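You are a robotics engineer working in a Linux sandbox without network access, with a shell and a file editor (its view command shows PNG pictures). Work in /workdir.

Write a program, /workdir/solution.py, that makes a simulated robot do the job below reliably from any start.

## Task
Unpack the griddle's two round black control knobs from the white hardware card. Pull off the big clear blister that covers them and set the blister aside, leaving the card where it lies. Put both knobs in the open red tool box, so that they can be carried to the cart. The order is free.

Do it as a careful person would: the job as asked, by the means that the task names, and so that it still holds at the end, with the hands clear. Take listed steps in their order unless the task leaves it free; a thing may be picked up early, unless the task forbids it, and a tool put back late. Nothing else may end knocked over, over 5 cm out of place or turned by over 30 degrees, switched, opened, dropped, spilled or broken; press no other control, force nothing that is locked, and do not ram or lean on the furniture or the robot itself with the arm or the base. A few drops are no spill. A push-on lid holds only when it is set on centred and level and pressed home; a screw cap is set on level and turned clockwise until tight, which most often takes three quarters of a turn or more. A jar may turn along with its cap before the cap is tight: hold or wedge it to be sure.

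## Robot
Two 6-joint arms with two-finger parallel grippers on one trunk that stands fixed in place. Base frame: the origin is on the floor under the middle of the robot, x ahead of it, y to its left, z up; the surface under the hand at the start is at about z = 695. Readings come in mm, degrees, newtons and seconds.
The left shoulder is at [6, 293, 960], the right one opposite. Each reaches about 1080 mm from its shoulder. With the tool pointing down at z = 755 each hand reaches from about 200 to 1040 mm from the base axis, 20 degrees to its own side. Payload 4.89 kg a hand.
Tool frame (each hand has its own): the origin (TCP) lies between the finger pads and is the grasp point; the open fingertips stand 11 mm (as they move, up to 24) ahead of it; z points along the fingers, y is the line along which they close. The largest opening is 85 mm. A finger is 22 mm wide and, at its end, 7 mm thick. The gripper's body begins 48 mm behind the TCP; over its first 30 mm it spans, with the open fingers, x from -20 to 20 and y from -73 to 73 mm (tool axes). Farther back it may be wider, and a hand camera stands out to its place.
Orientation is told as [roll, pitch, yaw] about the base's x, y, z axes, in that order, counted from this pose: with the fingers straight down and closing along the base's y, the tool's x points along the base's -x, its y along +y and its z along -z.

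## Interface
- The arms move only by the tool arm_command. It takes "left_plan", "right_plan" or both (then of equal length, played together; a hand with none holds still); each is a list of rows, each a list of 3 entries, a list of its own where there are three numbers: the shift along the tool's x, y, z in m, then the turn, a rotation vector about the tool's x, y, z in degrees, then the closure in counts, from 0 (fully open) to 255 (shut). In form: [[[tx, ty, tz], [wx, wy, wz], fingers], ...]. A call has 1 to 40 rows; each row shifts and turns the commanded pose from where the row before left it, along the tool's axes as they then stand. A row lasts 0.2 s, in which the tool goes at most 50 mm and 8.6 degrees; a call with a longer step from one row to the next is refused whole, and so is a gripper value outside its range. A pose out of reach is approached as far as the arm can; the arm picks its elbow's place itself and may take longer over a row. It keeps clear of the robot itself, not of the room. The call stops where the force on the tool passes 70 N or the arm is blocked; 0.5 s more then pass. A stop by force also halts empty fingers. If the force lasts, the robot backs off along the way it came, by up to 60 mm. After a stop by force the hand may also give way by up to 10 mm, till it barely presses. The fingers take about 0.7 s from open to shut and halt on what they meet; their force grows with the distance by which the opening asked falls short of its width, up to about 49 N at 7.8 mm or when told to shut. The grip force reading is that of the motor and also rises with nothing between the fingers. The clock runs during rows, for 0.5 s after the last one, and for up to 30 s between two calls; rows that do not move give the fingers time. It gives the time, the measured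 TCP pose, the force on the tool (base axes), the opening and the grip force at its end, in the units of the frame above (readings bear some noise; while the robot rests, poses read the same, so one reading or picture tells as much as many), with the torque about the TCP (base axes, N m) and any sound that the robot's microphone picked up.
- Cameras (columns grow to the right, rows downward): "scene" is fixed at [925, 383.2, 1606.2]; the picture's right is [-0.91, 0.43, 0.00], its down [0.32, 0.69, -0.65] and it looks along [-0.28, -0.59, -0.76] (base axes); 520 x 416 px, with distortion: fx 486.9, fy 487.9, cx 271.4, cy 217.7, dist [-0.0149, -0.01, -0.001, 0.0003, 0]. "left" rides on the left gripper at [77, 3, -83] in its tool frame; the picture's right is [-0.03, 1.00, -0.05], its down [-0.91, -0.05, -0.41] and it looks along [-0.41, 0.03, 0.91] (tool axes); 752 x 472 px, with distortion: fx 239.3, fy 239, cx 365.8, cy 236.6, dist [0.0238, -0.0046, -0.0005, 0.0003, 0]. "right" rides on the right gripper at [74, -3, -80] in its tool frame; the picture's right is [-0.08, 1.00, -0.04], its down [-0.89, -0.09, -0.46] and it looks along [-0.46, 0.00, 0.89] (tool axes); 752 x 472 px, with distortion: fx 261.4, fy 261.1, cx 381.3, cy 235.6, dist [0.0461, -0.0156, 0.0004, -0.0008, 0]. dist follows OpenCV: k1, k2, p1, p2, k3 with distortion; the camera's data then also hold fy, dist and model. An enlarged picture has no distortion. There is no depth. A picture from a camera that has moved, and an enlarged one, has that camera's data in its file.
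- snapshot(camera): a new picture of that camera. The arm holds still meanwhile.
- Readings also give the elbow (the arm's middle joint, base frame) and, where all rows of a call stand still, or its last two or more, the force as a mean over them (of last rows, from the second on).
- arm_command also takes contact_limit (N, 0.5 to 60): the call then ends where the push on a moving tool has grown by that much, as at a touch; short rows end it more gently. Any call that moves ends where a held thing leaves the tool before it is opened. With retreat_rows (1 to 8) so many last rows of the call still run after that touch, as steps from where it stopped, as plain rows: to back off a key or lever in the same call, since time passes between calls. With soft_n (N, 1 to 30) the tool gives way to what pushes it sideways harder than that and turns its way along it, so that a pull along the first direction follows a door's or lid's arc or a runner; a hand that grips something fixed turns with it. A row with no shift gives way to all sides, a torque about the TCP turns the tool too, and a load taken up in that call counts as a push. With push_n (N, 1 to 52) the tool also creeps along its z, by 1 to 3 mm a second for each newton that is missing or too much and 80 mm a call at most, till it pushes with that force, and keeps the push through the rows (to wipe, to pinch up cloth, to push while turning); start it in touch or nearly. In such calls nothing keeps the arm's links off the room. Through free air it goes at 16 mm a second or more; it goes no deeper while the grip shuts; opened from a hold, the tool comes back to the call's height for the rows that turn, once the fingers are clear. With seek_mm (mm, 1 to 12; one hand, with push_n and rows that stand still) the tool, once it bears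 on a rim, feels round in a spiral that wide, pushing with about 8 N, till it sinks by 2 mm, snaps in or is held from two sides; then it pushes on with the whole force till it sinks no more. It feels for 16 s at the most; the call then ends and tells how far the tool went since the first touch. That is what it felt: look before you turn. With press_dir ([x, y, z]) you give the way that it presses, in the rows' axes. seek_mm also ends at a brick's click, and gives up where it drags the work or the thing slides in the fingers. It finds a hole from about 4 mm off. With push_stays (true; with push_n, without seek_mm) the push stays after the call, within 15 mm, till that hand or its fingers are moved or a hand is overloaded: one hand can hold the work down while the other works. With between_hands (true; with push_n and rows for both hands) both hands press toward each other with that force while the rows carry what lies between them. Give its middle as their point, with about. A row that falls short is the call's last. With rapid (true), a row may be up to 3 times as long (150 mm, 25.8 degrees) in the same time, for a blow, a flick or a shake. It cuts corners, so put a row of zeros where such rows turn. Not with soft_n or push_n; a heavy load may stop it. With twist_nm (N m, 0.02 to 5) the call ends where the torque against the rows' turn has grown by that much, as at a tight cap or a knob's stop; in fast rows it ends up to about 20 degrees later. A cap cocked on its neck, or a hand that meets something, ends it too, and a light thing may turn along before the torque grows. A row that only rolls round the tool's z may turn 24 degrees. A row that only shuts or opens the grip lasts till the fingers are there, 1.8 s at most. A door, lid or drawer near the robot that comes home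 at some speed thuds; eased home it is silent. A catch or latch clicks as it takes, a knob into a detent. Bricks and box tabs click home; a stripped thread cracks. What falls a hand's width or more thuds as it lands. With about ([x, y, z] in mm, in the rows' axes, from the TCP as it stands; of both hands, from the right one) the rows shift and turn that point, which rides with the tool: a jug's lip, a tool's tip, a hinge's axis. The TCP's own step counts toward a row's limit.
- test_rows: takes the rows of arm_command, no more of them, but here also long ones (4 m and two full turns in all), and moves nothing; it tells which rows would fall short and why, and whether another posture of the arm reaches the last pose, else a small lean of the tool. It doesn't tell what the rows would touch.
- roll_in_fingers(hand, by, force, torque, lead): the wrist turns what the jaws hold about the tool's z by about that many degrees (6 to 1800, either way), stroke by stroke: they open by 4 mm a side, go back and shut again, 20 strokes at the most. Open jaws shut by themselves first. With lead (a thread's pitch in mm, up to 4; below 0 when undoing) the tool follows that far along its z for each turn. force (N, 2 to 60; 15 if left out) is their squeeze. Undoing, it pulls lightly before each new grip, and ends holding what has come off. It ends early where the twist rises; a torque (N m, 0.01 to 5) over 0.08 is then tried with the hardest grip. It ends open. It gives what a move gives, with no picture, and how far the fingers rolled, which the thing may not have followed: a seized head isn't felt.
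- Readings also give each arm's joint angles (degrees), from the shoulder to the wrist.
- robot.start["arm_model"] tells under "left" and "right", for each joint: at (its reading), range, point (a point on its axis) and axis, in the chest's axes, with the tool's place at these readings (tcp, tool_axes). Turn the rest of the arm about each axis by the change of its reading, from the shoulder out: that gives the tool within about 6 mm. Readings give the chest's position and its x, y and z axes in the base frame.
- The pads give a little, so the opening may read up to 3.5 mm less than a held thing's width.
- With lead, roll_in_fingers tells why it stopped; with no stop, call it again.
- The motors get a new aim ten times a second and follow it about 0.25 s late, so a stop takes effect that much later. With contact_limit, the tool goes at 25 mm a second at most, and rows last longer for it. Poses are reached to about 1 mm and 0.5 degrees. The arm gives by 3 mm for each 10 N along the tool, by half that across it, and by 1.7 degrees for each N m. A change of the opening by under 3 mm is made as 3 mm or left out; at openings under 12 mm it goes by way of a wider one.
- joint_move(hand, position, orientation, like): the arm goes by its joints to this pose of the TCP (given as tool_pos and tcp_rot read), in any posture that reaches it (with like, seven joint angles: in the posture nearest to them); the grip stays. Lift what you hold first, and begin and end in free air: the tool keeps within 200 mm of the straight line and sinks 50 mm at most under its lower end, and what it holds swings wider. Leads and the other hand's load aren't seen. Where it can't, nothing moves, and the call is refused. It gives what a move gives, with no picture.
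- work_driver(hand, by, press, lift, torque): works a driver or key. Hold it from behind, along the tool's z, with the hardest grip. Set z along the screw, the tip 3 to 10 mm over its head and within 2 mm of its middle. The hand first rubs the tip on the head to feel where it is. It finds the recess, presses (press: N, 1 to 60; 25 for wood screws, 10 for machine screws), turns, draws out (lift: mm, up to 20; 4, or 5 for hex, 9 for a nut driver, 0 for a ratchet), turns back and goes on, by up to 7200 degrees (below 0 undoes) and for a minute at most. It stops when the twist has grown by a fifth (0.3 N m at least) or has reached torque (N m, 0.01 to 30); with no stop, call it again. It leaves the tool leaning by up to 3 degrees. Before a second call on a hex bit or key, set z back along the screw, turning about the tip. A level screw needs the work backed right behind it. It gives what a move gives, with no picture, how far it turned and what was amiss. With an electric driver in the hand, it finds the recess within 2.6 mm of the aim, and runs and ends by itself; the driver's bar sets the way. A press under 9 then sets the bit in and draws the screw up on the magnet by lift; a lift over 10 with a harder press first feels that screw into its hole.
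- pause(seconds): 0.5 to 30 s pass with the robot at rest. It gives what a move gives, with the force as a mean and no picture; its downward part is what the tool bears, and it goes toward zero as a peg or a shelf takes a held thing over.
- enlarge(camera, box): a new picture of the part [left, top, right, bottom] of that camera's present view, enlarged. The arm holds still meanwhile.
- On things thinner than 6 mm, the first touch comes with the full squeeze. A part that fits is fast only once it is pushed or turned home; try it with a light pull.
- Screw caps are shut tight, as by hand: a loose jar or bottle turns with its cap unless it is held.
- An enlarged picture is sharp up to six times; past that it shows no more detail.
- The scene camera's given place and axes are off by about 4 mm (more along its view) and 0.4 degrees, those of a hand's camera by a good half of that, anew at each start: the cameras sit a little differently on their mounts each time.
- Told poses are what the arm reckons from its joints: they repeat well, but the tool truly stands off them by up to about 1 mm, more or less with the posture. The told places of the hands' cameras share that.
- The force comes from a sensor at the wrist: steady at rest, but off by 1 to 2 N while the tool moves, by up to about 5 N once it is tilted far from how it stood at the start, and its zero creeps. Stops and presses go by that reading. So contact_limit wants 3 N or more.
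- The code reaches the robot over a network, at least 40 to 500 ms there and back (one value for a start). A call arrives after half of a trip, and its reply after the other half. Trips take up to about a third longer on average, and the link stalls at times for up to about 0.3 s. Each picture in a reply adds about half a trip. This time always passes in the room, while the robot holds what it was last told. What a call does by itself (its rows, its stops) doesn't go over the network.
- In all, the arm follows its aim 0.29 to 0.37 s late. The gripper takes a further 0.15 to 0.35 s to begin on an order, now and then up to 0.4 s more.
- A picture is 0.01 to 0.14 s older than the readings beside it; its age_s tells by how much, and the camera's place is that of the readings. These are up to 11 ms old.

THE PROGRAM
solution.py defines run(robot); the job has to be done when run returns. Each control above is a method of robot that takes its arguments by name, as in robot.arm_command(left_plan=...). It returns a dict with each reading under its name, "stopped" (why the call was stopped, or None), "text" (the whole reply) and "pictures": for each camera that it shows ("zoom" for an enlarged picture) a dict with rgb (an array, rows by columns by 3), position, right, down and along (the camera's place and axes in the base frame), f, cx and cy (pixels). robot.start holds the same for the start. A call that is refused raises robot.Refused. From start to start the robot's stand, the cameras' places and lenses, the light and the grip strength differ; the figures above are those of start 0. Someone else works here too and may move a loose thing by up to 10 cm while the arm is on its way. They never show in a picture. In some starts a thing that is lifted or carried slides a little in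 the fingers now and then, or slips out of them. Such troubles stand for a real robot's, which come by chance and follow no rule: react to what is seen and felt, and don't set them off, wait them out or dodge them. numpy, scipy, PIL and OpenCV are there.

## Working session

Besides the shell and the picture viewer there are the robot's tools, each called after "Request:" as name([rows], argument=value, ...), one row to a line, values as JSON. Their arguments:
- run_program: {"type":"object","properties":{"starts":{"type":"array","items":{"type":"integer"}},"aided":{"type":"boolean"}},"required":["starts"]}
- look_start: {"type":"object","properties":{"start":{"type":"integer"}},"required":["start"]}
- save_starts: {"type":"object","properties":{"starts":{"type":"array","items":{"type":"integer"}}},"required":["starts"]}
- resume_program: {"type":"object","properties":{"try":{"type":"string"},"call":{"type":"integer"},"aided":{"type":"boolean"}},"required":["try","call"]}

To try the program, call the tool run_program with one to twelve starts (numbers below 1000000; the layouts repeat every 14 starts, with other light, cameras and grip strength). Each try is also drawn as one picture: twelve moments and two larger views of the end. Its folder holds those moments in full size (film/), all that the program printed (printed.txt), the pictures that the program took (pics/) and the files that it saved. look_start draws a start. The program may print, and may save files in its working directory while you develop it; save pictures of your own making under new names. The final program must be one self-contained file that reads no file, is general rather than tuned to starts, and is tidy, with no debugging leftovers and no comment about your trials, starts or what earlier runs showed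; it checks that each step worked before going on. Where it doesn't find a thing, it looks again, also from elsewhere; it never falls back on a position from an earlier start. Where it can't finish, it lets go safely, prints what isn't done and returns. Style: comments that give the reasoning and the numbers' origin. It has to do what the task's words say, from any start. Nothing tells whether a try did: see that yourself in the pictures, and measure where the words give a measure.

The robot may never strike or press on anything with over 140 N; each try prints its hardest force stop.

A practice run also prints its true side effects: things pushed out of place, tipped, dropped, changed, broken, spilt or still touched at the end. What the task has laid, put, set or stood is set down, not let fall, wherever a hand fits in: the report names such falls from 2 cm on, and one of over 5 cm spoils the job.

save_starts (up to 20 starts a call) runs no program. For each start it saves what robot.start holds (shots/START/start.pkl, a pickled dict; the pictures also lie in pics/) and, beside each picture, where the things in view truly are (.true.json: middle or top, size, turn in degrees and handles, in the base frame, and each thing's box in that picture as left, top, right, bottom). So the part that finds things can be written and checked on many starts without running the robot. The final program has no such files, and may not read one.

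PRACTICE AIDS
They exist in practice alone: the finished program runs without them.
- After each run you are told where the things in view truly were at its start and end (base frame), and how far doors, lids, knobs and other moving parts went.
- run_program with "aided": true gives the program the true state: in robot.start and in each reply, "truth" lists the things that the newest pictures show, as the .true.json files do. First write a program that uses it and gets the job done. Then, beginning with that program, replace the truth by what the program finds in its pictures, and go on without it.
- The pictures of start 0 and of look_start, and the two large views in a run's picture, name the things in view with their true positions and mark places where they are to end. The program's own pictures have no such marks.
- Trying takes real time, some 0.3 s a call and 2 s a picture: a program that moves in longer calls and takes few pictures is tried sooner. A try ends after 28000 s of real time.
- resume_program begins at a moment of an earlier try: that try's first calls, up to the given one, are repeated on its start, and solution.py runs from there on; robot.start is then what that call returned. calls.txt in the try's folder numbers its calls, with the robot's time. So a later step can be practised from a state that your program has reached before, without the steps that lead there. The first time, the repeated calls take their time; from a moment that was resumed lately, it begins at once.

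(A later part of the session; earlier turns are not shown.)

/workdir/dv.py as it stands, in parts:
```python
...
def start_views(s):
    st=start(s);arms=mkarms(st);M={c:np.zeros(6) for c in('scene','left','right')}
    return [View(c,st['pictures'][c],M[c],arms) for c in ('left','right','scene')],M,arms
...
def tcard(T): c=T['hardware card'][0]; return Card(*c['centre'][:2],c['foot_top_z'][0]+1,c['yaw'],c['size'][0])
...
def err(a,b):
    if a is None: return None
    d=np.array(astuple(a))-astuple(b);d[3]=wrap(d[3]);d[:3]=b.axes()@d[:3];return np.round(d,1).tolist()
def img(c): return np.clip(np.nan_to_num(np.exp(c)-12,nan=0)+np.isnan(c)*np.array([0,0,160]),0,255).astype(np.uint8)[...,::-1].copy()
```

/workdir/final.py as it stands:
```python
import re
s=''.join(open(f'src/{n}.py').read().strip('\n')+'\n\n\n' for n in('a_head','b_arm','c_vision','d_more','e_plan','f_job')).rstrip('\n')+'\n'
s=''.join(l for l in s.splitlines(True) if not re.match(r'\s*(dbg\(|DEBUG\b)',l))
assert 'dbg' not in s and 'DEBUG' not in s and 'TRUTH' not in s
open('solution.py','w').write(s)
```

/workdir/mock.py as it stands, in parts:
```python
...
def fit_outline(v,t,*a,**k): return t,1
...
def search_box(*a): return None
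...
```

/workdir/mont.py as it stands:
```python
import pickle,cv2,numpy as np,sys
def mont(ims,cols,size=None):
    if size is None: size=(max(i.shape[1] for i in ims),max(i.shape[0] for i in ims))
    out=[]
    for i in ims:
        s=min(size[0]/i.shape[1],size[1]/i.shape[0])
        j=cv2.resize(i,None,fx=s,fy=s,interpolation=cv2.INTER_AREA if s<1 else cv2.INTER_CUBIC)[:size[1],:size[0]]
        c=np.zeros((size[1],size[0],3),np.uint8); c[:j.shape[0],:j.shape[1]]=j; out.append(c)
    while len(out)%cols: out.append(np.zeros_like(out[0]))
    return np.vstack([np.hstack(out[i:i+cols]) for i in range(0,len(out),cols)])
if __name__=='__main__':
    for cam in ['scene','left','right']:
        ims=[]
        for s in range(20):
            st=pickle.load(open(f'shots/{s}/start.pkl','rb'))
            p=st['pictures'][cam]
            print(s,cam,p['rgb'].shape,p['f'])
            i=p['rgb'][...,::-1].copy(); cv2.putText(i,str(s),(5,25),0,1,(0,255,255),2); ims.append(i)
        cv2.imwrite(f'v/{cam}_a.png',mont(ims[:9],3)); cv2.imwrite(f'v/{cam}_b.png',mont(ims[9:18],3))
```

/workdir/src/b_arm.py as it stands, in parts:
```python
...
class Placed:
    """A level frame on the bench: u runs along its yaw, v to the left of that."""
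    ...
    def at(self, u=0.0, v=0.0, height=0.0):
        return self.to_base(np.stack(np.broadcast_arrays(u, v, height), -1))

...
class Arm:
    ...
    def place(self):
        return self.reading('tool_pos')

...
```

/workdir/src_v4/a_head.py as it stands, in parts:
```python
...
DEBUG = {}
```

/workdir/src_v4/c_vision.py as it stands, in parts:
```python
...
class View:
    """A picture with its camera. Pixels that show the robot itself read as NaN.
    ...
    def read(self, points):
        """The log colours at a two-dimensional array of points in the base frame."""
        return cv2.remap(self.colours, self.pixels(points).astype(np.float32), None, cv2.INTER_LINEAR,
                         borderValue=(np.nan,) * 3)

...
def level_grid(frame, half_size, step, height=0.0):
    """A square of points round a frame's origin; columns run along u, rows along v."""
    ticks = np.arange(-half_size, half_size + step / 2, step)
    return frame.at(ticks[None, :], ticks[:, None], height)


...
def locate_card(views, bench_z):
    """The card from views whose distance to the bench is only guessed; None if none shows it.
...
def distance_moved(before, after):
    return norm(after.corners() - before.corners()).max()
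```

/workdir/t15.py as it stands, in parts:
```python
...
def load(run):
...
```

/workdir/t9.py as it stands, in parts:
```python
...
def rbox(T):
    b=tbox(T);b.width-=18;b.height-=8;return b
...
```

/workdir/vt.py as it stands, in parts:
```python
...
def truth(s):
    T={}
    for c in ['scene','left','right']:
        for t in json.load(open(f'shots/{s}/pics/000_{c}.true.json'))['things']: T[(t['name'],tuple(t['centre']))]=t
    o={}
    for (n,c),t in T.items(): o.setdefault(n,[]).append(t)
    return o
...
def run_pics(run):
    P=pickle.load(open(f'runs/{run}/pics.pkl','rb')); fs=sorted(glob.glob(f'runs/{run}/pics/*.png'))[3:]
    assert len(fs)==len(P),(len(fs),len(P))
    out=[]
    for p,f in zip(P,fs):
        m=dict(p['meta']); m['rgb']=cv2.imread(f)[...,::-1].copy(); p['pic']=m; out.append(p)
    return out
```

```bash
cd /workdir && export OMP_NUM_THREADS=1 && cat > t21.py <<'E'
from dv import *
from t9 import rbox
for s in range(int(sys.argv[1]),int(sys.argv[2]),2):
    V,M,arms=start_views(s);T=truth(s);tc=tcard(T);tb=rbox(T)
    z=min(a.place[2] for a in arms)-370
    c=locate_card(V,z)
    if not c: print(s,'NO CARD',flush=True);continue
    c2,sup=fit_outline(V,c,paleness,(35,14,5,3),[20,20,20,5,20],calibrate=True)
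    b=search_box(V,c2.z)
    e=np.round(err(c2,tc)).astype(int)
    db=b and round(distance_moved(b,tb))
    if sup<.85 or np.abs(e).max()>9 or not b or db>25: print(s,f"{sup:.2f} {e.tolist()} b{DEBUG['box']:.2f} {db}",flush=True)
print('end')
E
(python t21.py 100 160 > m1.txt 2>&1 &); python t21.py 101 160 > m2.txt 2>&1; sleep 15; cat m1.txt m2.txt
```

```text
128 1.00 [-2, 0, -2, 0, 2] b0.68 27
end
115 0.82 [-2, 1, -2, 0, 2] b0.98 4
end
```

```bash
cd /workdir && python final.py && python lint.py && wc solution.py && sed -n '/^# Seeing\|^# Pictures\|^# Vision/,$p' solution.py | head -5; grep -v -E '^\s*(dbg\(|DEBUG)' src/c_vision.py
```

```text
unused globals set()
unknown attrs {'start', 'Refused'}
unused attrs {'__init__', 'run'}
long []
 1581 10117 79230 solution.py
# Pictures
# --------------------------------------------------------------------------

class View:
    """A picture with its camera. Pixels that show the robot itself read as NaN.
# --------------------------------------------------------------------------
# Pictures
# --------------------------------------------------------------------------

class View:
    """A picture with its camera. Pixels that show the robot itself read as NaN.

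    mount is the camera's error on its bracket (a shift in mm and a rotation
    vector in degrees, in its own axes), shared by all views of that camera.
    """

    def __init__(self, camera, picture, mount, arms):
        self.camera, self.mount = camera, mount
        self.hand_poses = {arm.name: arm.aim for arm in arms}
        self.told_eye = np.array(picture['position'], float)
        self.told_axes = np.array([picture[key] for key in ('right', 'down', 'along')], float).T
        self.matrix = np.array([[picture['f'], 0, picture['cx']],
                                [0, picture.get('fy', picture['f']), picture['cy']], [0, 0, 1]], float)
        self.distortion = np.array(picture.get('dist', np.zeros(5)), float)
        # In logarithms, light and colour cast only add constants.
        self.colours = np.log(np.asarray(picture['rgb'], np.float32) + GRAIN)
        self.usual_red = np.percentile(self.colours[..., 0], 75)  # that of the bench, near enough
        self.colours[self.robot_mask(arms)] = np.nan

    def pose(self, mount=None):
        mount = self.mount if mount is None else mount
        return self.told_eye + self.told_axes @ mount[:3], self.told_axes @ turn(mount[3:])

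    @property
    def eye(self):
        return self.pose()[0]

    def robot_mask(self, arms):
        rows, columns = self.colours.shape[:2]
        pixels = np.stack(np.meshgrid(np.arange(1.5, columns, 4), np.arange(1.5, rows, 4)), -1)
        rays = self.rays(pixels) @ self.told_axes.T
        hidden = np.zeros(rays.shape[:2], bool)
        for arm in arms:
            centres, radii = arm.spheres(arm.place, arm.frame, arm.width)
            if arm.name == self.camera:
                # The own jaws are too near for spheres: test the rays where they cross the jaws' two flat sides.
                eye, own = (self.told_eye - arm.place) @ arm.frame, rays @ arm.frame
                for x in (-12, 12):
                    hit = eye + own * ((x - eye[0]) / np.minimum(own[..., :1], -1e-6))
                    out, back = np.abs(hit[..., 1]) - arm.width / 2, tip_ahead(arm.width) - hit[..., 2]
                    pad = (back > -4) & (out > -5) & (out < 18)
                    knuckles = (back > 34) & (out > -5 - 0.8 * np.maximum(back - 40, 0)) & (out < 45)
                    palm = (hit[..., 2] < -47) & (out < 45)
                    hidden |= pad | knuckles | palm
                keep = norm(centres - self.told_eye) > 160
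                centres, radii = centres[keep], radii[keep]
            offsets = centres - self.told_eye
            ahead = rays @ offsets.T
            hidden |= ((ahead > 0) & (norm(offsets) ** 2 - ahead ** 2 < (radii + 8) ** 2)).any(-1)
        return cv2.resize(hidden.astype(np.uint8), (columns, rows), interpolation=cv2.INTER_NEAREST) > 0

    def rays(self, pixels):
        """Unit rays through these pixels, in the camera's own axes."""
        flat = cv2.undistortPoints(pixels.reshape(-1, 1, 2), self.matrix, self.distortion).reshape(pixels.shape)
        rays = np.concatenate([flat, np.ones_like(flat[..., :1])], -1)
        return rays / norm(rays)[..., None]

    def pixels(self, points):
        eye, axes = self.pose()
        own = (points - eye) @ axes
        depth = np.maximum(own[..., 2], 1e-3)
        x, y = own[..., 0] / depth, own[..., 1] / depth
        k1, k2, p1, p2, k3 = self.distortion
        r2 = np.minimum(x * x + y * y, 4.0)  # the lens formula folds back far outside the picture
        radial = 1 + r2 * (k1 + r2 * (k2 + r2 * k3))
        bent = np.stack([x * radial + 2 * p1 * x * y + p2 * (r2 + 2 * x * x),
                         y * radial + p1 * (r2 + 2 * y * y) + 2 * p2 * x * y], -1)
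        return np.where((r2 < 4)[..., None], bent * self.matrix.diagonal()[:2] + self.matrix[:2, 2], -9.0)

    def read(self, points):
        """The log colours at a two-dimensional array of points in the base frame."""
        return cv2.remap(self.colours, self.pixels(points).astype(np.float32), None, cv2.INTER_LINEAR,
                         borderValue=(np.nan,) * 3)

    def shade(self, points):
        """How much darker than the bench the points are. Beyond 0.8, half as bright, there is mostly grain."""
        return np.minimum(self.usual_red - self.read(points)[..., 0], 0.8)


def paleness(colours):
    """High on white, grey and black; low on wood, which lacks blue."""
    return colours[..., 2] - colours[..., 0]


def blackness(colours):
    """High on the box and the knobs; low on wood, paper and the red lid alike."""
    return -colours[..., 0]


def wood_colour(colours):
    """The usual colour in the brighter half of a patch that is mostly bench and floor."""
    seen = colours[np.isfinite(colours[..., 0])]
    return np.median(seen[seen[:, 0] >= np.median(seen[:, 0])], 0) if len(seen) else np.full(3, np.nan)


def level_grid(frame, half_size, step, height=0.0):
    """A square of points round a frame's origin; columns run along u, rows along v."""
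    ticks = np.arange(-half_size, half_size + step / 2, step)
    return frame.at(ticks[None, :], ticks[:, None], height)


def known_mean(layers, otherwise):
    """The mean over the first axis, leaving out NaN."""
    count = np.isfinite(layers).sum(0)
    return np.where(count > 0, np.nansum(layers, 0) / np.maximum(count, 1), otherwise).astype(np.float32)


def trace_outline(view, thing, feature, reach):
    """Look for a thing's edges within reach (mm) of where it is thought to be.

    Returns the rays to the edge points found, the corner numbers of their
    edges, and the number of points that were in view.
    """
    corners, eye = thing.corners(), view.eye
    rays, edges, in_view = [np.zeros((0, 3))], [], 0
    for i, j in thing.outline(eye):
        line = (corners[j] - corners[i]) / norm(corners[j] - corners[i])
        # Corners are rounded, so the points begin 12 mm from them.
        points = np.linspace(corners[i] + 12 * line, corners[j] - 12 * line, 20)
        outward = np.cross(corners[i] - eye, line)
        outward *= np.sign(outward @ (corners[i] - corners.mean(0))) / norm(outward)
        pixel = norm(points.mean(0) - eye) / view.matrix[0, 0]
        offsets = np.arange(-reach - 3 * pixel, reach + 3 * pixel, pixel / 4)
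        across = points[:, None] + offsets[:, None] * outward
        profiles = np.mean([feature(view.read(across + shift * line)) for shift in (-3, -1, 1, 3)], 0)
        # The slope under a blur of one pixel, scaled to read as the height of a sharp step.
        drop = -10 * ndimage.gaussian_filter1d(profiles, 4, axis=1, order=1, mode='nearest')
        visible = np.isfinite(drop[:, len(offsets) // 2]) & ~thing.hides(points, eye)
        drop = np.nan_to_num(drop)
        # Of equally clear steps, the one nearer to the expected place wins.
        peaks = (drop == ndimage.maximum_filter1d(drop, 9, axis=1)) & (drop > 0.06)
        merit = np.where(peaks, np.minimum(drop, 0.5) * (1 - 0.5 * np.abs(offsets) / offsets[-1]), 0)
        found = visible & peaks.any(1)
        in_view += visible.sum()
        if found.any():
            rays.append(view.rays(view.pixels(across[found, merit.argmax(1)[found]])))
            edges += [(i, j)] * found.sum()
    return np.concatenate(rays), np.array(edges, int).reshape(-1, 2), in_view


def fit_outline(views, thing, feature, reaches, doubt, calibrate=False):
    """Move and size a card or box until its edges lie on those in the pictures.

    doubt tells for each of the thing's numbers how far it may be off. With
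    calibrate, the cameras' mounts are fitted along with it. Returns the thing
    and the share of its visible outline that lies on an edge.
    """
    kind, first = type(thing), np.array(astuple(thing), float)
    mounts = {view.camera: view.mount for view in views} if calibrate else {}
    # The mounts' stated errors: 4 mm and 0.4 degrees, a good half of that on a hand.
    spread = np.concatenate([doubt] + [np.repeat([4.0, 0.4], 3) * (1 if name == 'scene' else 0.55) for name in mounts])
    expected = np.r_[first, np.zeros(6 * len(mounts))]
    numbers = np.concatenate([first, *mounts.values()])

    def misses(x, traces):
        """By how many pixels each ray passes its edge."""
        corners = kind(*x[:len(first)]).corners()
        fitted = dict(zip(mounts, x[len(first):].reshape(-1, 6)))
        result = []
        for view, (rays, edges, _) in zip(views, traces):
            eye, axes = view.pose(fitted.get(view.camera))
            normals = np.cross(corners[edges[:, 0]] - eye, corners[edges[:, 1]] - eye)
            result.append((rays @ axes.T * normals).sum(-1) / norm(normals) * view.matrix[0, 0])
        return np.concatenate(result)

    def cost(x, traces, tolerance):
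        # Points on one edge share their errors, so each counts as two pixels
        # uncertain; misses far beyond the tolerance are other things' edges.
        miss = misses(x, traces) / tolerance
        return np.r_[tolerance / 2 * np.sign(miss) * np.sqrt(np.log1p(miss ** 2)), (x - expected) / spread]

    support = 0.0
    for reach in reaches:
        traces = [trace_outline(view, thing, feature, reach) for view in views]
        numbers = least_squares(cost, numbers, x_scale=spread, max_nfev=25, args=(traces, max(reach / 8, 0.6))).x
        thing = kind(*map(float, numbers[:len(first)]))
        for mount, fitted in zip(mounts.values(), numbers[len(first):].reshape(-1, 6)):
            mount[:] = fitted
        # Less than half an outline (40 points) in view cannot give full support.
        support = (np.abs(misses(numbers, traces)) < 2).sum() / max(sum(trace[2] for trace in traces), 40)
    return thing, float(support)


# --------------------------------------------------------------------------
# Finding the card and the box
# --------------------------------------------------------------------------

def card_pattern(length, step):
    """The card in paleness and blackness: a pale oblong on wood, with two dark discs."""
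    u = np.arange(-round(0.6 * length / step), round(0.6 * length / step) + 1)[None, :] * step / length
    v = np.arange(-round(0.5 * length / step), round(0.5 * length / step) + 1)[:, None] * step / length
    face = (np.abs(u) < 0.5) & (np.abs(v) < CARD_WIDTH / 2)
    knobs = np.hypot(u - BLISTER_MIDDLE[0], np.abs(v - BLISTER_MIDDLE[1]) - BLISTER_LENGTH / 4) < KNOB_DIAMETER / 2
    return [cv2.GaussianBlur(layer.astype(np.float32), (0, 0), 1) for layer in (face, knobs)]


def search_card(view, bench_z, lengths):
    """The card anywhere in one view, taken to lie at this height; None if it isn't there."""
    step, guesses = 8.0, []
    patterns = [card_pattern(length, step) for length in lengths]
    for yaw in range(0, 360, 10):
        grid = level_grid(Placed(600, 0, bench_z, yaw), 1000, step)  # all that the arms reach
        colours = view.read(grid)
        layers = [np.nan_to_num(layer, nan=np.nanmedian(layer)) for layer in (paleness(colours), blackness(colours))]
        for length, pattern in zip(lengths, patterns):
            face, knobs = (np.maximum(cv2.matchTemplate(layer, part, cv2.TM_CCOEFF_NORMED), 0)
                           for layer, part in zip(layers, pattern))
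            _, score, _, (column, row) = cv2.minMaxLoc(face * knobs)
            middle = grid[row + pattern[0].shape[0] // 2, column + pattern[0].shape[1] // 2]
            guesses.append((score, Card(*middle, yaw, length)))
    for score, guess in sorted(guesses, key=lambda g: -g[0])[:6]:
        card, support = fit_outline([view], guess, paleness, (20, 8, 4), [30, 30, 0.01, 15, 40])
        if score > 0.12 and support > 0.65 and abs(card.length / guess.length - 1) < 0.15:
            return card
    return None


def locate_card(views, bench_z):
    """The card from views whose distance to the bench is only guessed; None if none shows it.

    Each view that finds it gives a sight line to its middle. The two that pass
    nearest to each other fix its height; a lone one goes by the card's usual size.
    """
    lengths = USUAL_CARD_LENGTH * 1.13 ** np.arange(-2, 3)
    found = [(view, card) for view in views if (card := search_card(view, bench_z, lengths))]
    sizes = np.arange(0.75, 1.25, 0.002) * USUAL_CARD_LENGTH
    lines = [view.eye + (card.at() - view.eye) * (sizes / card.length)[:, None] for view, card in found]
    best = None
    for i, j in combinations(range(len(found)), 2):
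        gaps = norm(lines[i][:, None] - lines[j])
        a, b = np.unravel_index(gaps.argmin(), gaps.shape)
        # The mounts' errors keep two true lines up to 35 mm apart.
        if gaps[a, b] < (best[0] if best else 35) and abs(wrap(found[i][1].yaw - found[j][1].yaw)) < 8:
            best = gaps[a, b], Card(*(lines[i][a] + lines[j][b]) / 2, found[i][1].yaw, (sizes[a] + sizes[b]) / 2)
    if best:
        return best[1]
    return Card(*lines[0][len(sizes) // 2], found[0][1].yaw, USUAL_CARD_LENGTH) if found else None


def search_box(views, bench_z):
    """The tool box: a black block with a red lid standing behind it. None if it isn't seen."""
    step, (width, length, height) = 15.0, USUAL_BOX
    whole = level_grid(Placed(600, 0, bench_z, 0), 700, step)
    woods = [wood_colour(view.read(whole)) for view in views]

    def lid_like(colours):
        return colours[..., 0] - colours[..., 1] > 0.4

    def body_like(colours):
        # Half as bright as wood, or grey where it mirrors a lamp. Behind the lid, it can't be told.
        return np.where(lid_like(colours), 0.5, (blackness(colours) > 0.7) | (paleness(colours) > 0.15))

    def shown(grid, heights, test):
        layers = [view.read(grid + h * UP) - wood for h in heights for view, wood in zip(views, woods)]
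        return known_mean([np.where(np.isnan(layer[..., 0]), np.nan, test(layer)) for layer in layers], 0.3) ** 2

    def mean_over(layer, u_size, v_size):
        return cv2.blur(layer, (int(u_size / step) | 1, int(v_size / step) | 1))

    guesses = []
    for yaw in range(0, 360, 10):
        grid = level_grid(Placed(700, 0, bench_z, yaw), 1100, step)
        body = shown(grid, (0.1 * height, 0.9 * height), body_like)
        lid = shown(grid + (width / 2 + LID_BEHIND) * heading(yaw), height + np.array([0.3, 0.7]) * width, lid_like)
        block = mean_over(body, width, length) - 0.8 * mean_over(body, width + 120, length + 120)
        _, top, _, (column, row) = cv2.minMaxLoc(np.maximum(block, 0) * mean_over(lid, 45, length))
        guesses.append((top, Box(*grid[row, column], yaw, *USUAL_BOX)))
    fits = [fit_outline(views, guess, blackness, (50, 30, 15, 6), [40, 40, 1, 15, 25, 35, 12])
            for _, guess in sorted(guesses, key=lambda g: -g[0])[:4]]
    box, support = max(fits, key=lambda fit: fit[1])
    plausible = np.all(np.abs(np.array(astuple(box)[4:]) / USUAL_BOX - 1) < 0.3)
    return box if plausible and support > 0.6 else None


def find_again(views, thing):
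    """Where a card or box of known size lies now; None if the views don't show it."""
    is_card = isinstance(thing, Card)
    doubt = [30, 30, 0.01, 15] + [0.01] * (len(astuple(thing)) - 4)

    def fit(guess, reaches):
        guess = replace(thing, x=guess.x, y=guess.y, yaw=guess.yaw)
        return fit_outline(views, guess, paleness if is_card else blackness, reaches, doubt)

    fits = [fit(thing, (15, 6, 3))]
    if fits[0][1] < 0.9:
        if is_card:
            guesses = [search_card(view, thing.z, [thing.length]) for view in views]
        else:  # it may have been moved by up to 10 cm
            guesses = [search_box(views, thing.z)] + [Placed(*thing.to_base(shift * heading(way)), thing.yaw)
                                                      for shift in (40, 85) for way in range(0, 360, 45)]
        fits += [fit(guess, (30, 15, 6, 3)) for guess in guesses if guess]
    # The old place stands unless another fits clearly better.
    found, support = max(fits, key=lambda each: each[1] + 0.1 * (each is fits[0]))
    return found if support > 0.5 else None


def distance_moved(before, after):
    return norm(after.corners() - before.corners()).max()
```

```bash
cd /workdir && grep -v -E '^\s*(dbg\(|DEBUG)' src/d_more.py
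```

```text
# --------------------------------------------------------------------------
# Finding the knobs and bare bench
# --------------------------------------------------------------------------

def shifted(layer, right, down):
    """For each cell, the layer's value so many cells away."""
    matrix = np.array([[1, 0, -right], [0, 1, -down]], float)
    return cv2.warpAffine(layer, matrix, layer.shape[::-1], borderValue=np.nan)


def slope_toward(x, y, right, down):
    """How steeply a layer with these slopes rises along (x, y). A slope across that way counts against it."""
    return x * right + y * down - 0.7 * np.abs(y * right - x * down)


def search_knobs(view, middle, diameter, box=None):
    """The feet of the knobs that one view shows round a point on the bench, or on the floor of a box.

    A knob is a circle of the right size along which the picture brightens
    outward. On anything but the box's black floor, it is also dark as a whole.
    """
    step = 1.5
    radius = diameter / 2 / step
    # Seen aslant, the outline of the conical skirt is centred some 8 mm above its foot.
    grid = level_grid(Placed(*middle, 0), 280, step, 8)
    brightness = ndimage.gaussian_filter(view.read(grid).max(-1), 0.8)
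    if box:
        at_rim = grid + (view.eye - grid) * (box.z + box.height - grid[0, 0, 2]) / (view.eye[2] - grid[0, 0, 2])
        brightness[~(box.contains(grid, -3) & box.contains(at_rim, 6))] = np.nan
    down, right = np.gradient(brightness)
    faint, clear = (0.015, 0.06) if box else (0.03, 0.15)
    rims, contrasts = [], []
    for x, y, _ in heading(np.arange(0, 360, 10.0)):
        outward = np.clip((slope_toward(x, y, right, down) - faint) / (clear - faint), 0, 1)
        rims.append(np.max([shifted(outward, x * r, y * r) for r in radius + np.arange(-2, 3.1)], 0))
        contrasts.append(shifted(brightness, 1.3 * x * radius, 1.3 * y * radius)
                         - shifted(brightness, 0.85 * x * radius, 0.85 * y * radius))
    score = ndimage.gaussian_filter(np.nan_to_num(rims, nan=0.3).mean(0), 1)
    if not box:
        score[known_mean(contrasts, 0) < 0.3] = 0
    knobs = []
    # The score is the share of the circle that shows; black on black, less of it does.
    while score.max() > (0.52 if box else 0.62):
        foot = grid[np.unravel_index(score.argmax(), score.shape)] - 8 * UP
        knobs.append(foot)
        score[norm(grid - foot) < 0.8 * diameter] = 0
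    return knobs


def outward_yaws(outline):
    return yaw_of(np.roll(outline, -1, 0) - np.roll(outline, 1, 0)) - 90


def search_blister(pairs, card):
    """Where the blister lies now; None if it shows in no new place.

    It is too clear to be told in one picture, so each pair holds two views from
    the same pose, before the pull and now. It shades what is inside its outline,
    which runs along the foot on the near side and along the shoulder on the far one.
    """
    step = 2.0
    grid = level_grid(card, 300, step, 8)  # it may have fallen onto the small blisters
    slopes = [[np.gradient(ndimage.gaussian_filter(before.shade(level) - now.shade(level), 0.8))
               for level in (grid, grid + BLISTER_SHOULDER * UP)] for before, now in pairs]
    edges = []
    for outward in heading(np.arange(0, 360, 15.0)):
        layers = []
        for (_, now), (foot, shoulder) in zip(pairs, slopes):
            down, right = np.where((now.eye - grid) @ (outward @ card.axes()) > 0, foot, shoulder)
            layers.append(np.clip(slope_toward(*outward[:2], right, down) / 0.012 - 0.3, 0, 1))
        edges.append(known_mean(layers, 0.2))
    guesses = []
    for yaw in range(0, 180, 5):
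        outline = card.blister_outline(yaw) / step
        score = np.mean([shifted(edges[round(outward / 15) % 24], x, y)
                         for outward, (x, y, _) in zip(outward_yaws(outline), outline)], 0)
        _, top, _, (column, row) = cv2.minMaxLoc(np.nan_to_num(score))
        guesses.append((top, grid[row, column], card.yaw + yaw))
    top, middle, yaw = max(guesses, key=lambda guess: guess[0])
    return fit_blister(pairs, card, middle, yaw) if top > 0.4 else None


def fit_blister(pairs, card, foot, yaw):
    """Shift and tilt the blister onto its outline."""
    outline = card.blister_outline(yaw)
    outward, half = heading(outward_yaws(outline)), BLISTER_SHOULDER / 2 * UP

    def support(moves):
        tilts = np.swapaxes(turn(moves[:, 3:]), 1, 2)
        waist = foot + half + moves[:, None, :3] + outline @ tilts
        normals, rise = outward @ tilts, (half @ tilts)[:, None]
        steps = []
        for before, now in pairs:
            edge = waist - np.sign(((now.eye - waist) * normals).sum(-1, keepdims=True)) * rise
            inside, outside = (now.shade(at) - before.shade(at) for at in (edge - 2.5 * normals, edge + 1.5 * normals))
            steps.append(np.clip((inside - outside) / 0.08, 0, 1))
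        return known_mean(steps, 0.1).mean(-1)

    # The measure is too ragged for slopes: keep the best 30 of ever closer random tries.
    chance, moves = np.random.default_rng(0), np.zeros((30, 6))
    for scale in 0.8 ** np.arange(10):
        moves = np.r_[moves, np.repeat(moves, 20, 0) + scale * chance.normal(0, [4, 4, 8, 14, 14, 4], (600, 6))]
        moves = moves[np.argsort(-support(moves))[:30]]
    shift, tilt = moves.mean(0).reshape(2, 3)
    return Blister(foot + half + shift - turn(tilt) @ half, yaw, tilt)


def map_room(views, card, box):
    """Measure the bare bench round the card.

    Returns two functions of points: their distance from the nearest thing
    beside the card, and from the nearest place that isn't bare bench for sure.
    """
    step, half_size = 2.0, 450
    grid = level_grid(card, half_size, step)
    off_card = card.distance(grid)
    votes = []
    for view in views:
        colours = view.read(grid)
        unseen = ndimage.binary_dilation(np.isnan(colours[..., 0]), iterations=5)
        burnt_out = (colours[..., 0] > np.log(245 + GRAIN)) & (paleness(colours) < -0.15)  # overexposed wood
        # Closing wipes out the thin dark seams between the planks.
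        colours = cv2.morphologyEx(np.nan_to_num(colours - wood_colour(colours[(off_card > 10) & (off_card < 40)])),
                                   cv2.MORPH_CLOSE, np.ones((3, 3)))
        edges = np.max([ndimage.gaussian_gradient_magnitude(colours[..., i], 1) for i in range(3)], 0)
        tint = cv2.blur(np.maximum(np.abs(paleness(colours)), np.abs(colours[..., 0] - colours[..., 1])), (3, 3))
        marked = (edges > 0.05) | ((tint > 0.25) & ~burnt_out) | (blackness(colours) > 1.1)
        votes.append(np.where(unseen, np.nan, ndimage.binary_dilation(marked, iterations=2)))
    # Marks under 18 mm wide are single edges, such as the step from one plank to the next.
    disc = cv2.getStructuringElement(cv2.MORPH_ELLIPSE, (9, 9))
    taken = ndimage.binary_opening(known_mean(votes, 1) >= 0.5, disc, border_value=1)
    # The floor may have the bench's colour. But the bench is oblong and about
    # square with the box, so it reaches as far each way as card and box do.
    bench = np.ones_like(taken)
    feet = np.r_[card.corners(), box.corners()[:4]]
    for side, skew in product(range(0, 360, 90), (-8, 8)):
        outward = heading(box.yaw + side + skew)
        bench &= grid @ outward < (feet @ outward).max() + 10

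    def distance_from(mask):
        distances = ndimage.distance_transform_edt(~mask) * step

        def lookup(points):
            index = np.clip(np.rint((card.to_own(points) + half_size) / step).astype(int), 0, len(grid) - 1)
            return distances[index[..., 1], index[..., 0]]
        return lookup

    return distance_from(taken & bench & (off_card > 25)), distance_from(taken | ~bench | (off_card < 0))
```

Request:
run_program(starts=[41,43,44,46,47,48])

```text
start 41: the program ran to its end; ended at 240 s after 107 calls; force stops 0; side effects: none; picture: runs/028_start41/film.png
truly, at the start (base frame, mm): hardware card middle [459.0, 466.0, 798.0], turned 178.0 degrees; control knob middle [526.0, 407.0, 805.0], turned 123.0 degrees; tool box middle [827.0, 718.0, 856.0], turned -1.0 degrees; control knob middle [535.0, 485.0, 805.0], turned -178.0 degrees; instruction sheet middle [448.0, 175.0, 783.0], its own corners [[566.0, 321.0, 783.0], [336.0, 326.0, 783.0], [329.0, 28.0, 783.0], [559.0, 23.0, 783.0]], 100% lying open
truly, at the end (base frame, mm): hardware card middle [460.0, 467.0, 798.0], turned 178.0 degrees; control knob middle [700.0, 714.0, 809.0], turned -126.0 degrees; tool box middle [827.0, 718.0, 856.0], turned -1.0 degrees; control knob middle [809.0, 713.0, 809.0], turned 33.0 degrees; shear pin blister middle [392.0, 540.0, 793.0], turned 178.0 degrees; cotter pin blister middle [468.0, 537.0, 788.0], turned 178.0 degrees; shear pin middle [394.0, 541.0, 790.0], turned -3.0 degrees; left tool box latch middle [705.0, 585.0, 887.0], turned to 80.0 degrees (shut 0.0, open 80.0); knob blister middle [407.0, 668.0, 806.0], turned 168.0 degrees; salt shaker middle [528.0, 679.0, 830.0], turned -59.0 degrees
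truly, parts that move: sprung leg of the cotter pin turns from 0 (shut) to 12 (open) degrees: -0 at the start, -0 to -0 on the way, -0 at the end; left tool box latch turns from 0 (shut) to 80 (open) degrees: 80 at the start, 80 to 80 on the way, 80 at the end; tool box lid turns from 0 (shut) to 105 (open) degrees: 105 at the start, 105 to 105 on the way, 105 at the end; right tool box latch turns from 0 (shut) to 80 (open) degrees: 80 at the start, 80 to 80 on the way, 80 at the end
Done: the blister lies aside and both knobs are in the tool box.

start 43: the program ran to its end; ended at 245 s after 108 calls; force stops 0; side effects: none; picture: runs/028_start43/film.png
truly, at the start (base frame, mm): hardware card middle [421.0, 482.0, 823.0], turned -172.0 degrees; control knob middle [500.0, 443.0, 830.0], turned -172.0 degrees; tool box middle [737.0, 782.0, 878.0], turned 6.0 degrees; control knob middle [491.0, 513.0, 830.0], turned -168.0 degrees; knob blister middle [495.0, 478.0, 832.0], turned -172.0 degrees; shear pin blister middle [343.0, 540.0, 818.0], turned -172.0 degrees; cotter pin blister middle [417.0, 550.0, 812.0], turned -172.0 degrees; cotter pin middle [417.0, 552.0, 809.0], turned 42.0 degrees; sprung leg of the cotter pin middle [415.0, 550.0, 809.0], turned to -0.0 degrees (shut 0.0, open 12.0); shear pin middle [345.0, 542.0, 814.0], turned 6.0 degrees; left tool box latch middle [638.0, 630.0, 908.0], turned to 80.0 degrees (shut 0.0, open 80.0); instruction sheet middle [402.0, 200.0, 807.0], its own corners [[505.0, 359.0, 807.0], [273.0, 339.0, 808.0], [299.0, 40.0, 807.0], [531.0, 60.0, 807.0]], 100% lying open; cross screwdriver middle [579.0, 236.0, 823.0], turned 77.0 degrees; penlight battery middle [613.0, 421.0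, 814.0], turned 106.0 degrees; tank hook middle [633.0, 536.0, 823.0], turned 121.0 degrees; pliers middle [658.0, 255.0, 816.0], turned 80.0 degrees
truly, at the end (base frame, mm): hardware card middle [420.0, 484.0, 823.0], turned -172.0 degrees; control knob middle [697.0, 747.0, 833.0], turned 115.0 degrees; tool box middle [737.0, 782.0, 878.0], turned 6.0 degrees; control knob middle [621.0, 799.0, 833.0], turned 20.0 degrees; left tool box latch middle [638.0, 630.0, 908.0], turned to 80.0 degrees (shut 0.0, open 80.0); cotter pin blister middle [415.0, 552.0, 812.0], turned -172.0 degrees; cotter pin middle [416.0, 553.0, 809.0], turned 6.0 degrees; shear pin blister middle [341.0, 542.0, 818.0], turned -172.0 degrees; sprung leg of the cotter pin middle [414.0, 552.0, 809.0], turned to -0.0 degrees (shut 0.0, open 12.0); shear pin middle [348.0, 542.0, 814.0], turned 7.0 degrees; knob blister middle [393.0, 691.0, 831.0], turned -172.0 degrees; penlight battery middle [613.0, 421.0, 814.0], turned 106.0 degrees; tank hook middle [633.0, 536.0, 823.0], turned 121.0 degrees
truly, parts that move: sprung leg of the cotter pin turns from 0 (shut) to 12 (open) degrees: -0 at the start, -0 to -0 on the way, -0 at the end; left tool box latch turns from 0 (shut) to 80 (open) degrees: 80 at the start, 80 to 80 on the way, 80 at the end; tool box lid turns from 0 (shut) to 105 (open) degrees: 105 at the start, 105 to 105 on the way, 105 at the end; right tool box latch turns from 0 (shut) to 80 (open) degrees: 80 at the start, 80 to 80 on the way, 80 at the end
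Done: the blister lies aside and both knobs are in the tool box.

start 44: the program ran to its end; ended at 254 s after 105 calls; force stops 0; side effects: none; picture: runs/028_start44/film.png
truly, at the start (base frame, mm): hardware card middle [622.0, -17.0, 781.0], turned 139.0 degrees; control knob middle [643.0, -99.0, 788.0], turned 139.0 degrees; tool box middle [1044.0, -118.0, 828.0], turned -39.0 degrees; control knob middle [688.0, -48.0, 788.0], turned 143.0 degrees; salt mill middle [701.0, 228.0, 860.0], turned -51.0 degrees; shear pin blister middle [616.0, 75.0, 776.0], turned 139.0 degrees; shear pin middle [619.0, 74.0, 773.0], turned -43.0 degrees; pliers middle [601.0, -452.0, 774.0], turned 70.0 degrees; cross screwdriver middle [518.0, -337.0, 783.0], turned 31.0 degrees; penlight battery middle [656.0, -313.0, 773.0], turned -24.0 degrees; spanner middle [692.0, -443.0, 769.0], turned 52.0 degrees; cotter pin blister middle [669.0, 28.0, 771.0], turned 139.0 degrees; sprung leg of the cotter pin middle [668.0, 29.0, 768.0], turned to -0.0 degrees (shut 0.0, open 12.0); torch middle [721.0, -509.0, 788.0], turned 46.0 degrees; cotter pin middle [670.0, 29.0, 768.0], turned -18.0 degrees; lid middle [836.0, -720.0, 1035.0], turned 136.0 degrees
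truly, at the end (base frame, mm): hardware card middle [623.0, -18.0, 781.0], turned 139.0 degrees; control knob middle [959.0, -10.0, 790.0], turned 28.0 degrees; tool box middle [1044.0, -118.0, 828.0], turned -39.0 degrees; control knob middle [1013.0, -82.0, 790.0], turned -25.0 degrees; cross screwdriver middle [518.0, -337.0, 783.0], turned 31.0 degrees; pliers middle [601.0, -452.0, 774.0], turned 70.0 degrees
truly, parts that move: sprung leg of the cotter pin turns from 0 (shut) to 12 (open) degrees: -0 at the start, -0 to -0 on the way, -0 at the end; left tool box latch turns from 0 (shut) to 80 (open) degrees: 80 at the start, 80 to 80 on the way, 80 at the end; right tool box latch turns from 0 (shut) to 80 (open) degrees: 80 at the start, 80 to 80 on the way, 80 at the end; tool box lid turns from 0 (shut) to 105 (open) degrees: 105 at the start, 105 to 105 on the way, 105 at the end
Done: the blister lies aside and both knobs are in the tool box.

start 46: the program ran to its end; ended at 242 s after 108 calls; force stops 0; side effects: none; picture: runs/028_start46/film.png
truly, at the start (base frame, mm): hardware card middle [602.0, 36.0, 796.0], turned 136.0 degrees; control knob middle [619.0, -49.0, 802.0], turned 136.0 degrees; tool box middle [1011.0, 15.0, 850.0], turned -44.0 degrees; control knob middle [668.0, 1.0, 802.0], turned 140.0 degrees; cross screwdriver middle [535.0, -318.0, 796.0], turned 64.0 degrees; pliers middle [612.0, -303.0, 788.0], turned 62.0 degrees; instruction sheet middle [394.0, -148.0, 780.0], its own corners [[576.0, -112.0, 780.0], [404.0, 37.0, 780.0], [211.0, -184.0, 780.0], [383.0, -334.0, 780.0]], 100% lying open; penlight battery middle [702.0, -212.0, 787.0], turned 39.0 degrees; spanner middle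 [670.0, -373.0, 783.0], turned 54.0 degrees; knob blister middle [644.0, -24.0, 805.0], turned 136.0 degrees; shelf screw middle [767.0, -228.0, 785.0], turned 126.0 degrees
truly, at the end (base frame, mm): hardware card middle [603.0, 35.0, 796.0], turned 135.0 degrees; control knob middle [977.0, 23.0, 805.0], turned -113.0 degrees; tool box middle [1011.0, 15.0, 850.0], turned -44.0 degrees; control knob middle [938.0, 89.0, 805.0], turned -93.0 degrees; salt mill middle [658.0, 338.0, 875.0], turned 1.0 degrees; cross screwdriver middle [535.0, -318.0, 796.0], turned 64.0 degrees
truly, parts that move: sprung leg of the cotter pin turns from 0 (shut) to 12 (open) degrees: -0 at the start, -0 to -0 on the way, -0 at the end; left tool box latch turns from 0 (shut) to 80 (open) degrees: 80 at the start, 80 to 80 on the way, 80 at the end; right tool box latch turns from 0 (shut) to 80 (open) degrees: 80 at the start, 80 to 80 on the way, 80 at the end; right bench drawer slides from 0 (shut) to 348 (open) mm: 0 at the start, 0 to 0 on the way, 0 at the end; tool box lid turns from 0 (shut) to 105 (open) degrees: 105 at the start, 105 to 105 on the way, 105 at the end
Done: the blister lies aside and both knobs are in the tool box.

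start 47: the program ran to its end; ended at 239 s after 105 calls; force stops 0; side effects: none; picture: runs/028_start47/film.png
truly, at the start (base frame, mm): hardware card middle [495.0, -435.0, 744.0], turned 89.0 degrees; control knob middle [448.0, -502.0, 749.0], turned 52.0 degrees; tool box middle [757.0, -735.0, 789.0], turned -85.0 degrees; control knob middle [514.0, -503.0, 749.0], turned 93.0 degrees; left tool box latch middle [624.0, -640.0, 815.0], turned to 80.0 degrees (shut 0.0, open 80.0); knob blister middle [481.0, -502.0, 752.0], turned 89.0 degrees; tank hook middle [533.0, -610.0, 742.0], turned 11.0 degrees; penlight battery middle [437.0, -684.0, 736.0], turned 46.0 degrees; shelf screw middle [455.0, -743.0, 734.0], turned 24.0 degrees; shelf screw middle [420.0, -730.0, 734.0], turned 79.0 degrees; shelf screw middle [434.0, -756.0, 734.0], turned 144.0 degrees; penlight battery middle [352.0, -681.0, 736.0], turned -9.0 degrees; right tool box latch middle [644.0, -853.0, 815.0], turned to 80.0 degrees (shut 0.0, open 80.0); steel parts dish middle [550.0, -787.0, 741.0], turned -10.0 degrees; cotter pin blister middle [558.0, -441.0, 734.0], turned 89.0 degrees; cotter pin middle [559.0, -441.0, 731.0], turned -72.0 degrees
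truly, at the end (base frame, mm): hardware card middle [496.0, -436.0, 744.0], turned 89.0 degrees; control knob middle [746.0, -626.0, 752.0], turned 142.0 degrees; tool box middle [757.0, -735.0, 789.0], turned -85.0 degrees; control knob middle [753.0, -710.0, 752.0], turned -144.0 degrees; left tool box latch middle [624.0, -640.0, 815.0], turned to 80.0 degrees (shut 0.0, open 80.0); cotter pin blister middle [559.0, -442.0, 734.0], turned 89.0 degrees; cotter pin middle [560.0, -443.0, 731.0], turned -97.0 degrees; sprung leg of the cotter pin middle [559.0, -441.0, 731.0], turned to -0.0 degrees (shut 0.0, open 12.0); tank hook middle [533.0, -610.0, 742.0], turned 11.0 degrees; shear pin blister middle [561.0, -374.0, 739.0], turned 89.0 degrees; shear pin middle [562.0, -376.0, 735.0], turned -93.0 degrees; knob blister middle [656.0, -447.0, 751.0], turned 169.0 degrees; penlight battery middle [437.0, -684.0, 736.0], turned 46.0 degrees; penlight battery middle [352.0, -681.0, 736.0], turned -9.0 degrees
truly, parts that move: left tool box latch turns from 0 (shut) to 80 (open) degrees: 80 at the start, 80 to 80 on the way, 80 at the end; right tool box latch turns from 0 (shut) to 80 (open) degrees: 80 at the start, 80 to 80 on the way, 80 at the end; sprung leg of the cotter pin turns from 0 (shut) to 12 (open) degrees: -0 at the start, -0 to -0 on the way, -0 at the end; tool box lid turns from 0 (shut) to 105 (open) degrees: 105 at the start, 105 to 105 on the way, 105 at the end
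Done: the blister lies aside and both knobs are in the tool box.

start 48: the program ran to its end; ended at 221 s after 106 calls; force stops 0; side effects: none; picture: runs/028_start48/film.png
truly, at the start (base frame, mm): hardware card middle [440.0, 450.0, 777.0], turned -171.0 degrees; control knob middle [516.0, 414.0, 784.0], turned 180.0 degrees; tool box middle [761.0, 743.0, 829.0], turned -1.0 degrees; control knob middle [505.0, 481.0, 784.0], turned -167.0 degrees; shear pin blister middle [365.0, 504.0, 773.0], turned -171.0 degrees; shear pin middle [367.0, 506.0, 769.0], turned 7.0 degrees; knob blister middle [511.0, 448.0, 786.0], turned -171.0 degrees; cotter pin blister middle [435.0, 515.0, 767.0], turned -171.0 degrees; sprung leg of the cotter pin middle [433.0, 515.0, 764.0], turned to -0.0 degrees (shut 0.0, open 12.0); cotter pin middle [435.0, 516.0, 764.0], turned 39.0 degrees; dish soap middle [302.0, 728.0, 879.0], turned -176.0 degrees
truly, at the end (base frame, mm): hardware card middle [439.0, 451.0, 777.0], turned -171.0 degrees; control knob middle [631.0, 744.0, 787.0], turned -90.0 degrees; tool box middle [761.0, 743.0, 829.0], turned -1.0 degrees; control knob middle [741.0, 745.0, 787.0], turned 43.0 degrees; left tool box latch middle [640.0, 616.0, 858.0], turned to 80.0 degrees (shut 0.0, open 80.0); knob blister middle [414.0, 618.0, 785.0], turned -91.0 degrees; shear pin middle [366.0, 506.0, 769.0], turned 8.0 degrees; dish soap middle [302.0, 728.0, 879.0], turned -176.0 degrees; penlight battery middle [616.0, 402.0, 769.0], turned 113.0 degrees; tank hook middle [655.0, 476.0, 776.0], turned 124.0 degrees
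truly, parts that move: sprung leg of the cotter pin turns from 0 (shut) to 12 (open) degrees: -0 at the start, -0 to -0 on the way, -0 at the end; left tool box latch turns from 0 (shut) to 80 (open) degrees: 80 at the start, 80 to 80 on the way, 80 at the end; tool box lid turns from 0 (shut) to 105 (open) degrees: 105 at the start, 105 to 105 on the way, 105 at the end; right tool box latch turns from 0 (shut) to 80 (open) degrees: 80 at the start, 80 to 80 on the way, 80 at the end
Done: the blister lies aside and both knobs are in the tool box.
```

```bash
cd /workdir && cp solution.py backup_v5_final.py; ls runs/028_start44 runs/028_start44/film
```

```text
runs/028_start44:
calls.txt
film
film.png
pics
printed.txt
solution.py

runs/028_start44/film:
00_0s.png
01_17s.png
02_33s.png
03_49s.png
04_69s.png
05_86s.png
06_114s.png
07_140s.png
08_157s.png
09_185s.png
10_219s.png
11_254s.png
```

View /workdir/runs/028_start44/film.png

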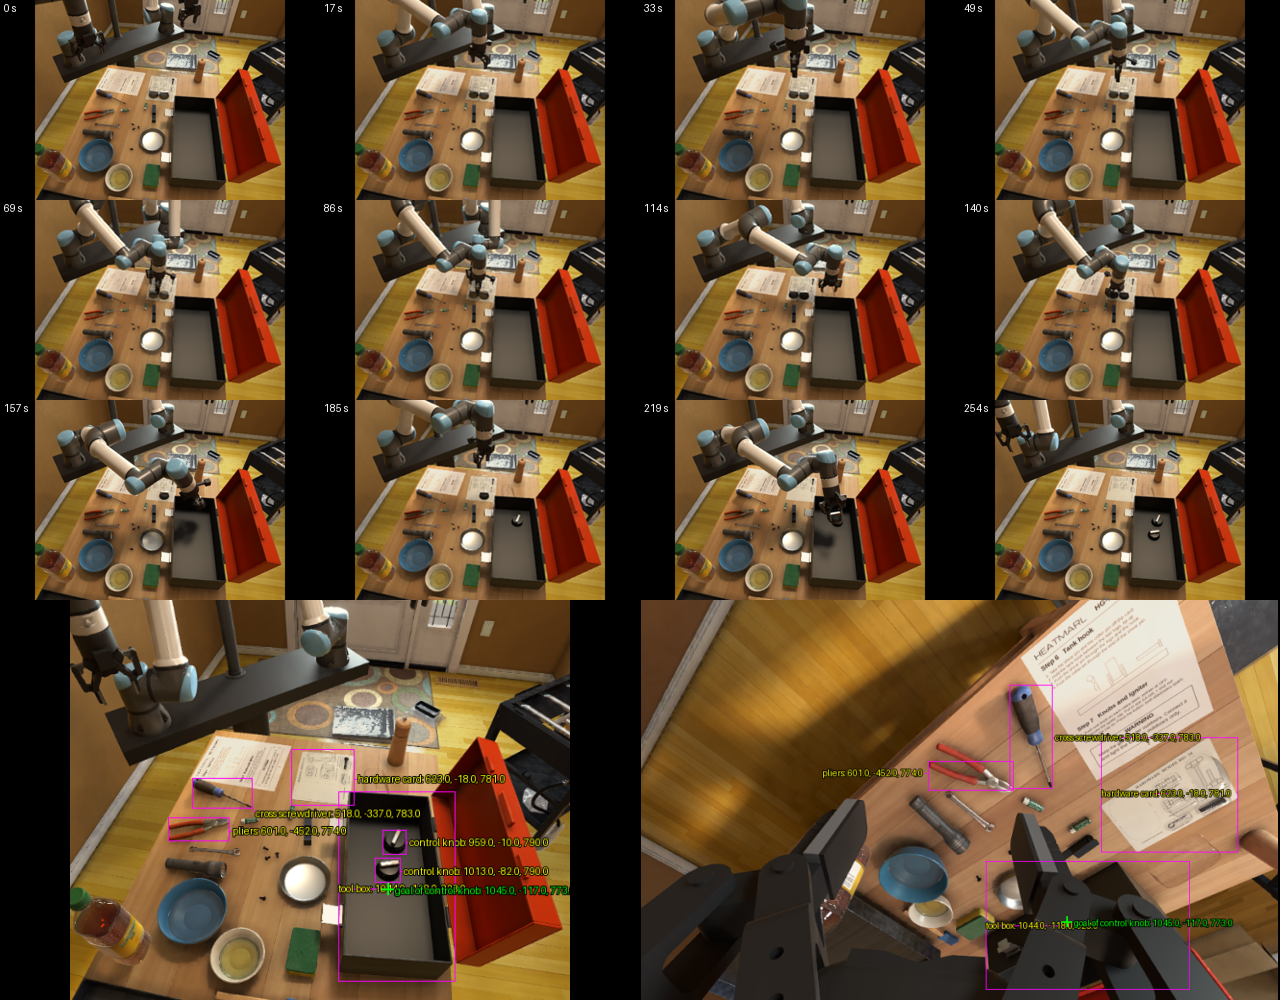

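View /workdir/runs/028_start46/film.png

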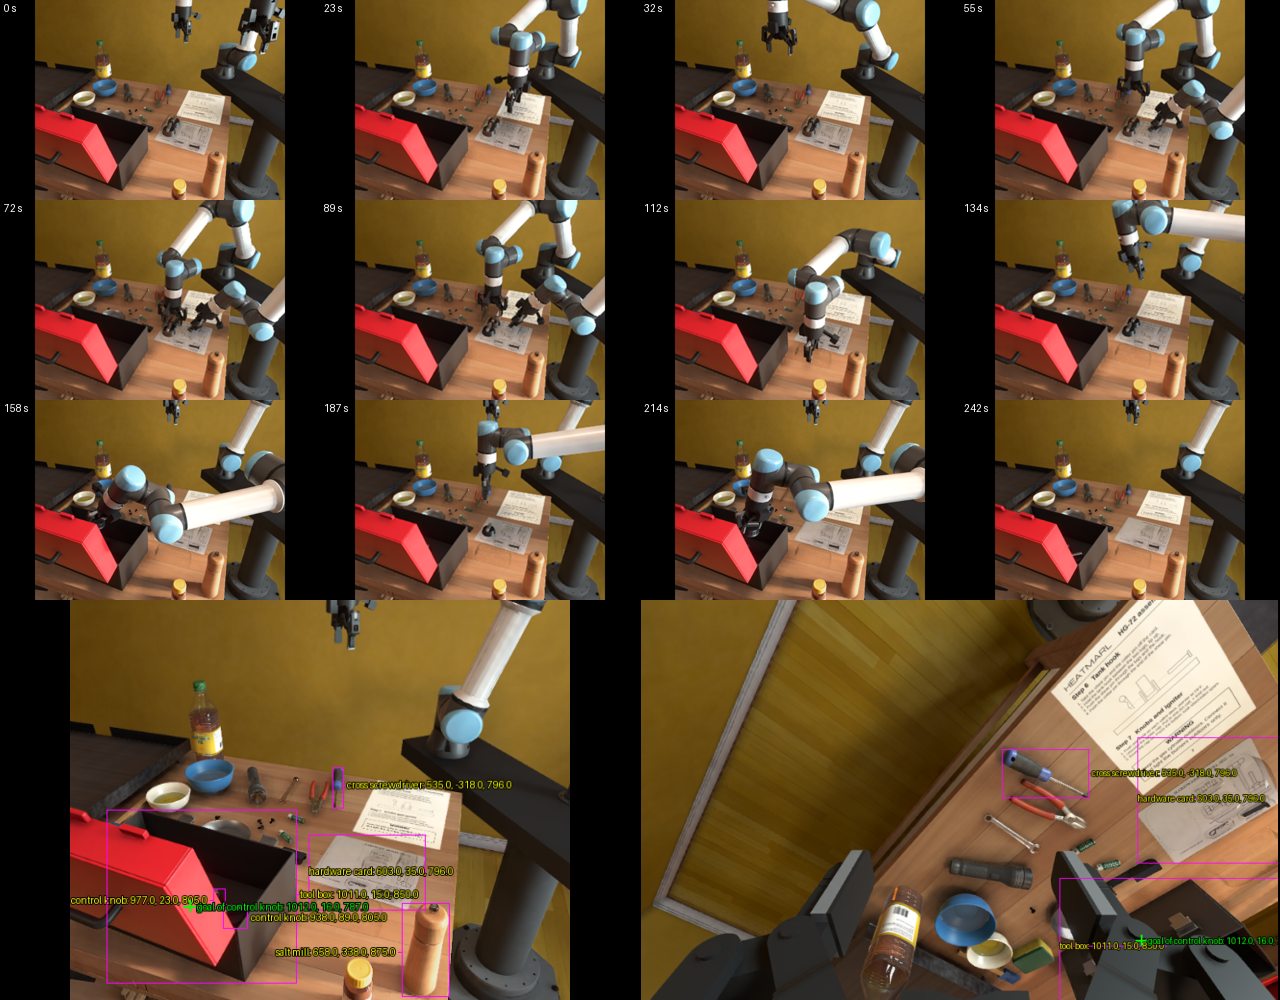

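```bash
cd /workdir && cat > zb.py <<'E'
# top-down patches round the card from the hand's pictures: before the pull | after the blister was set down
from dv import *
import json,glob,re
def patch(f,c):
    m=json.load(open(f[:-4]+'.json'));m['rgb']=cv2.imread(f)[...,::-1]
    v=View('x',m,np.zeros(6),[]);return img(v.read(level_grid(Placed(*c.at(0,-110),c.yaw),230,1.2,15))),v
rows=[]
for run in sys.argv[1:]:
    s=int(run.split('start')[1]);c=tcard(truth(s%14))
    fs=[f for f in sorted(glob.glob(f'runs/{run}/pics/*.png')) if 'scene' not in f]
    rows.append(np.hstack([patch(fs[i],c)[0] for i in (6,9,12)]))
cv2.imwrite('zb.png',np.vstack(rows))
E
ls runs/028_start44/pics | grep png | tr '\n' ' '; python zb.py 028_start44 028_start46
```

```text
000_left.png 000_right.png 000_scene.png 006_right.png 008_right.png 013_right.png 014_scene.png 018_right.png 019_scene.png 022_right.png 028_right.png 034_right.png 074_right.png 078_right.png 089_right.png 091_scene.png 105_right.png 108_right.png 119_right.png 120_scene.png 130_right.png 131_scene.png 
```

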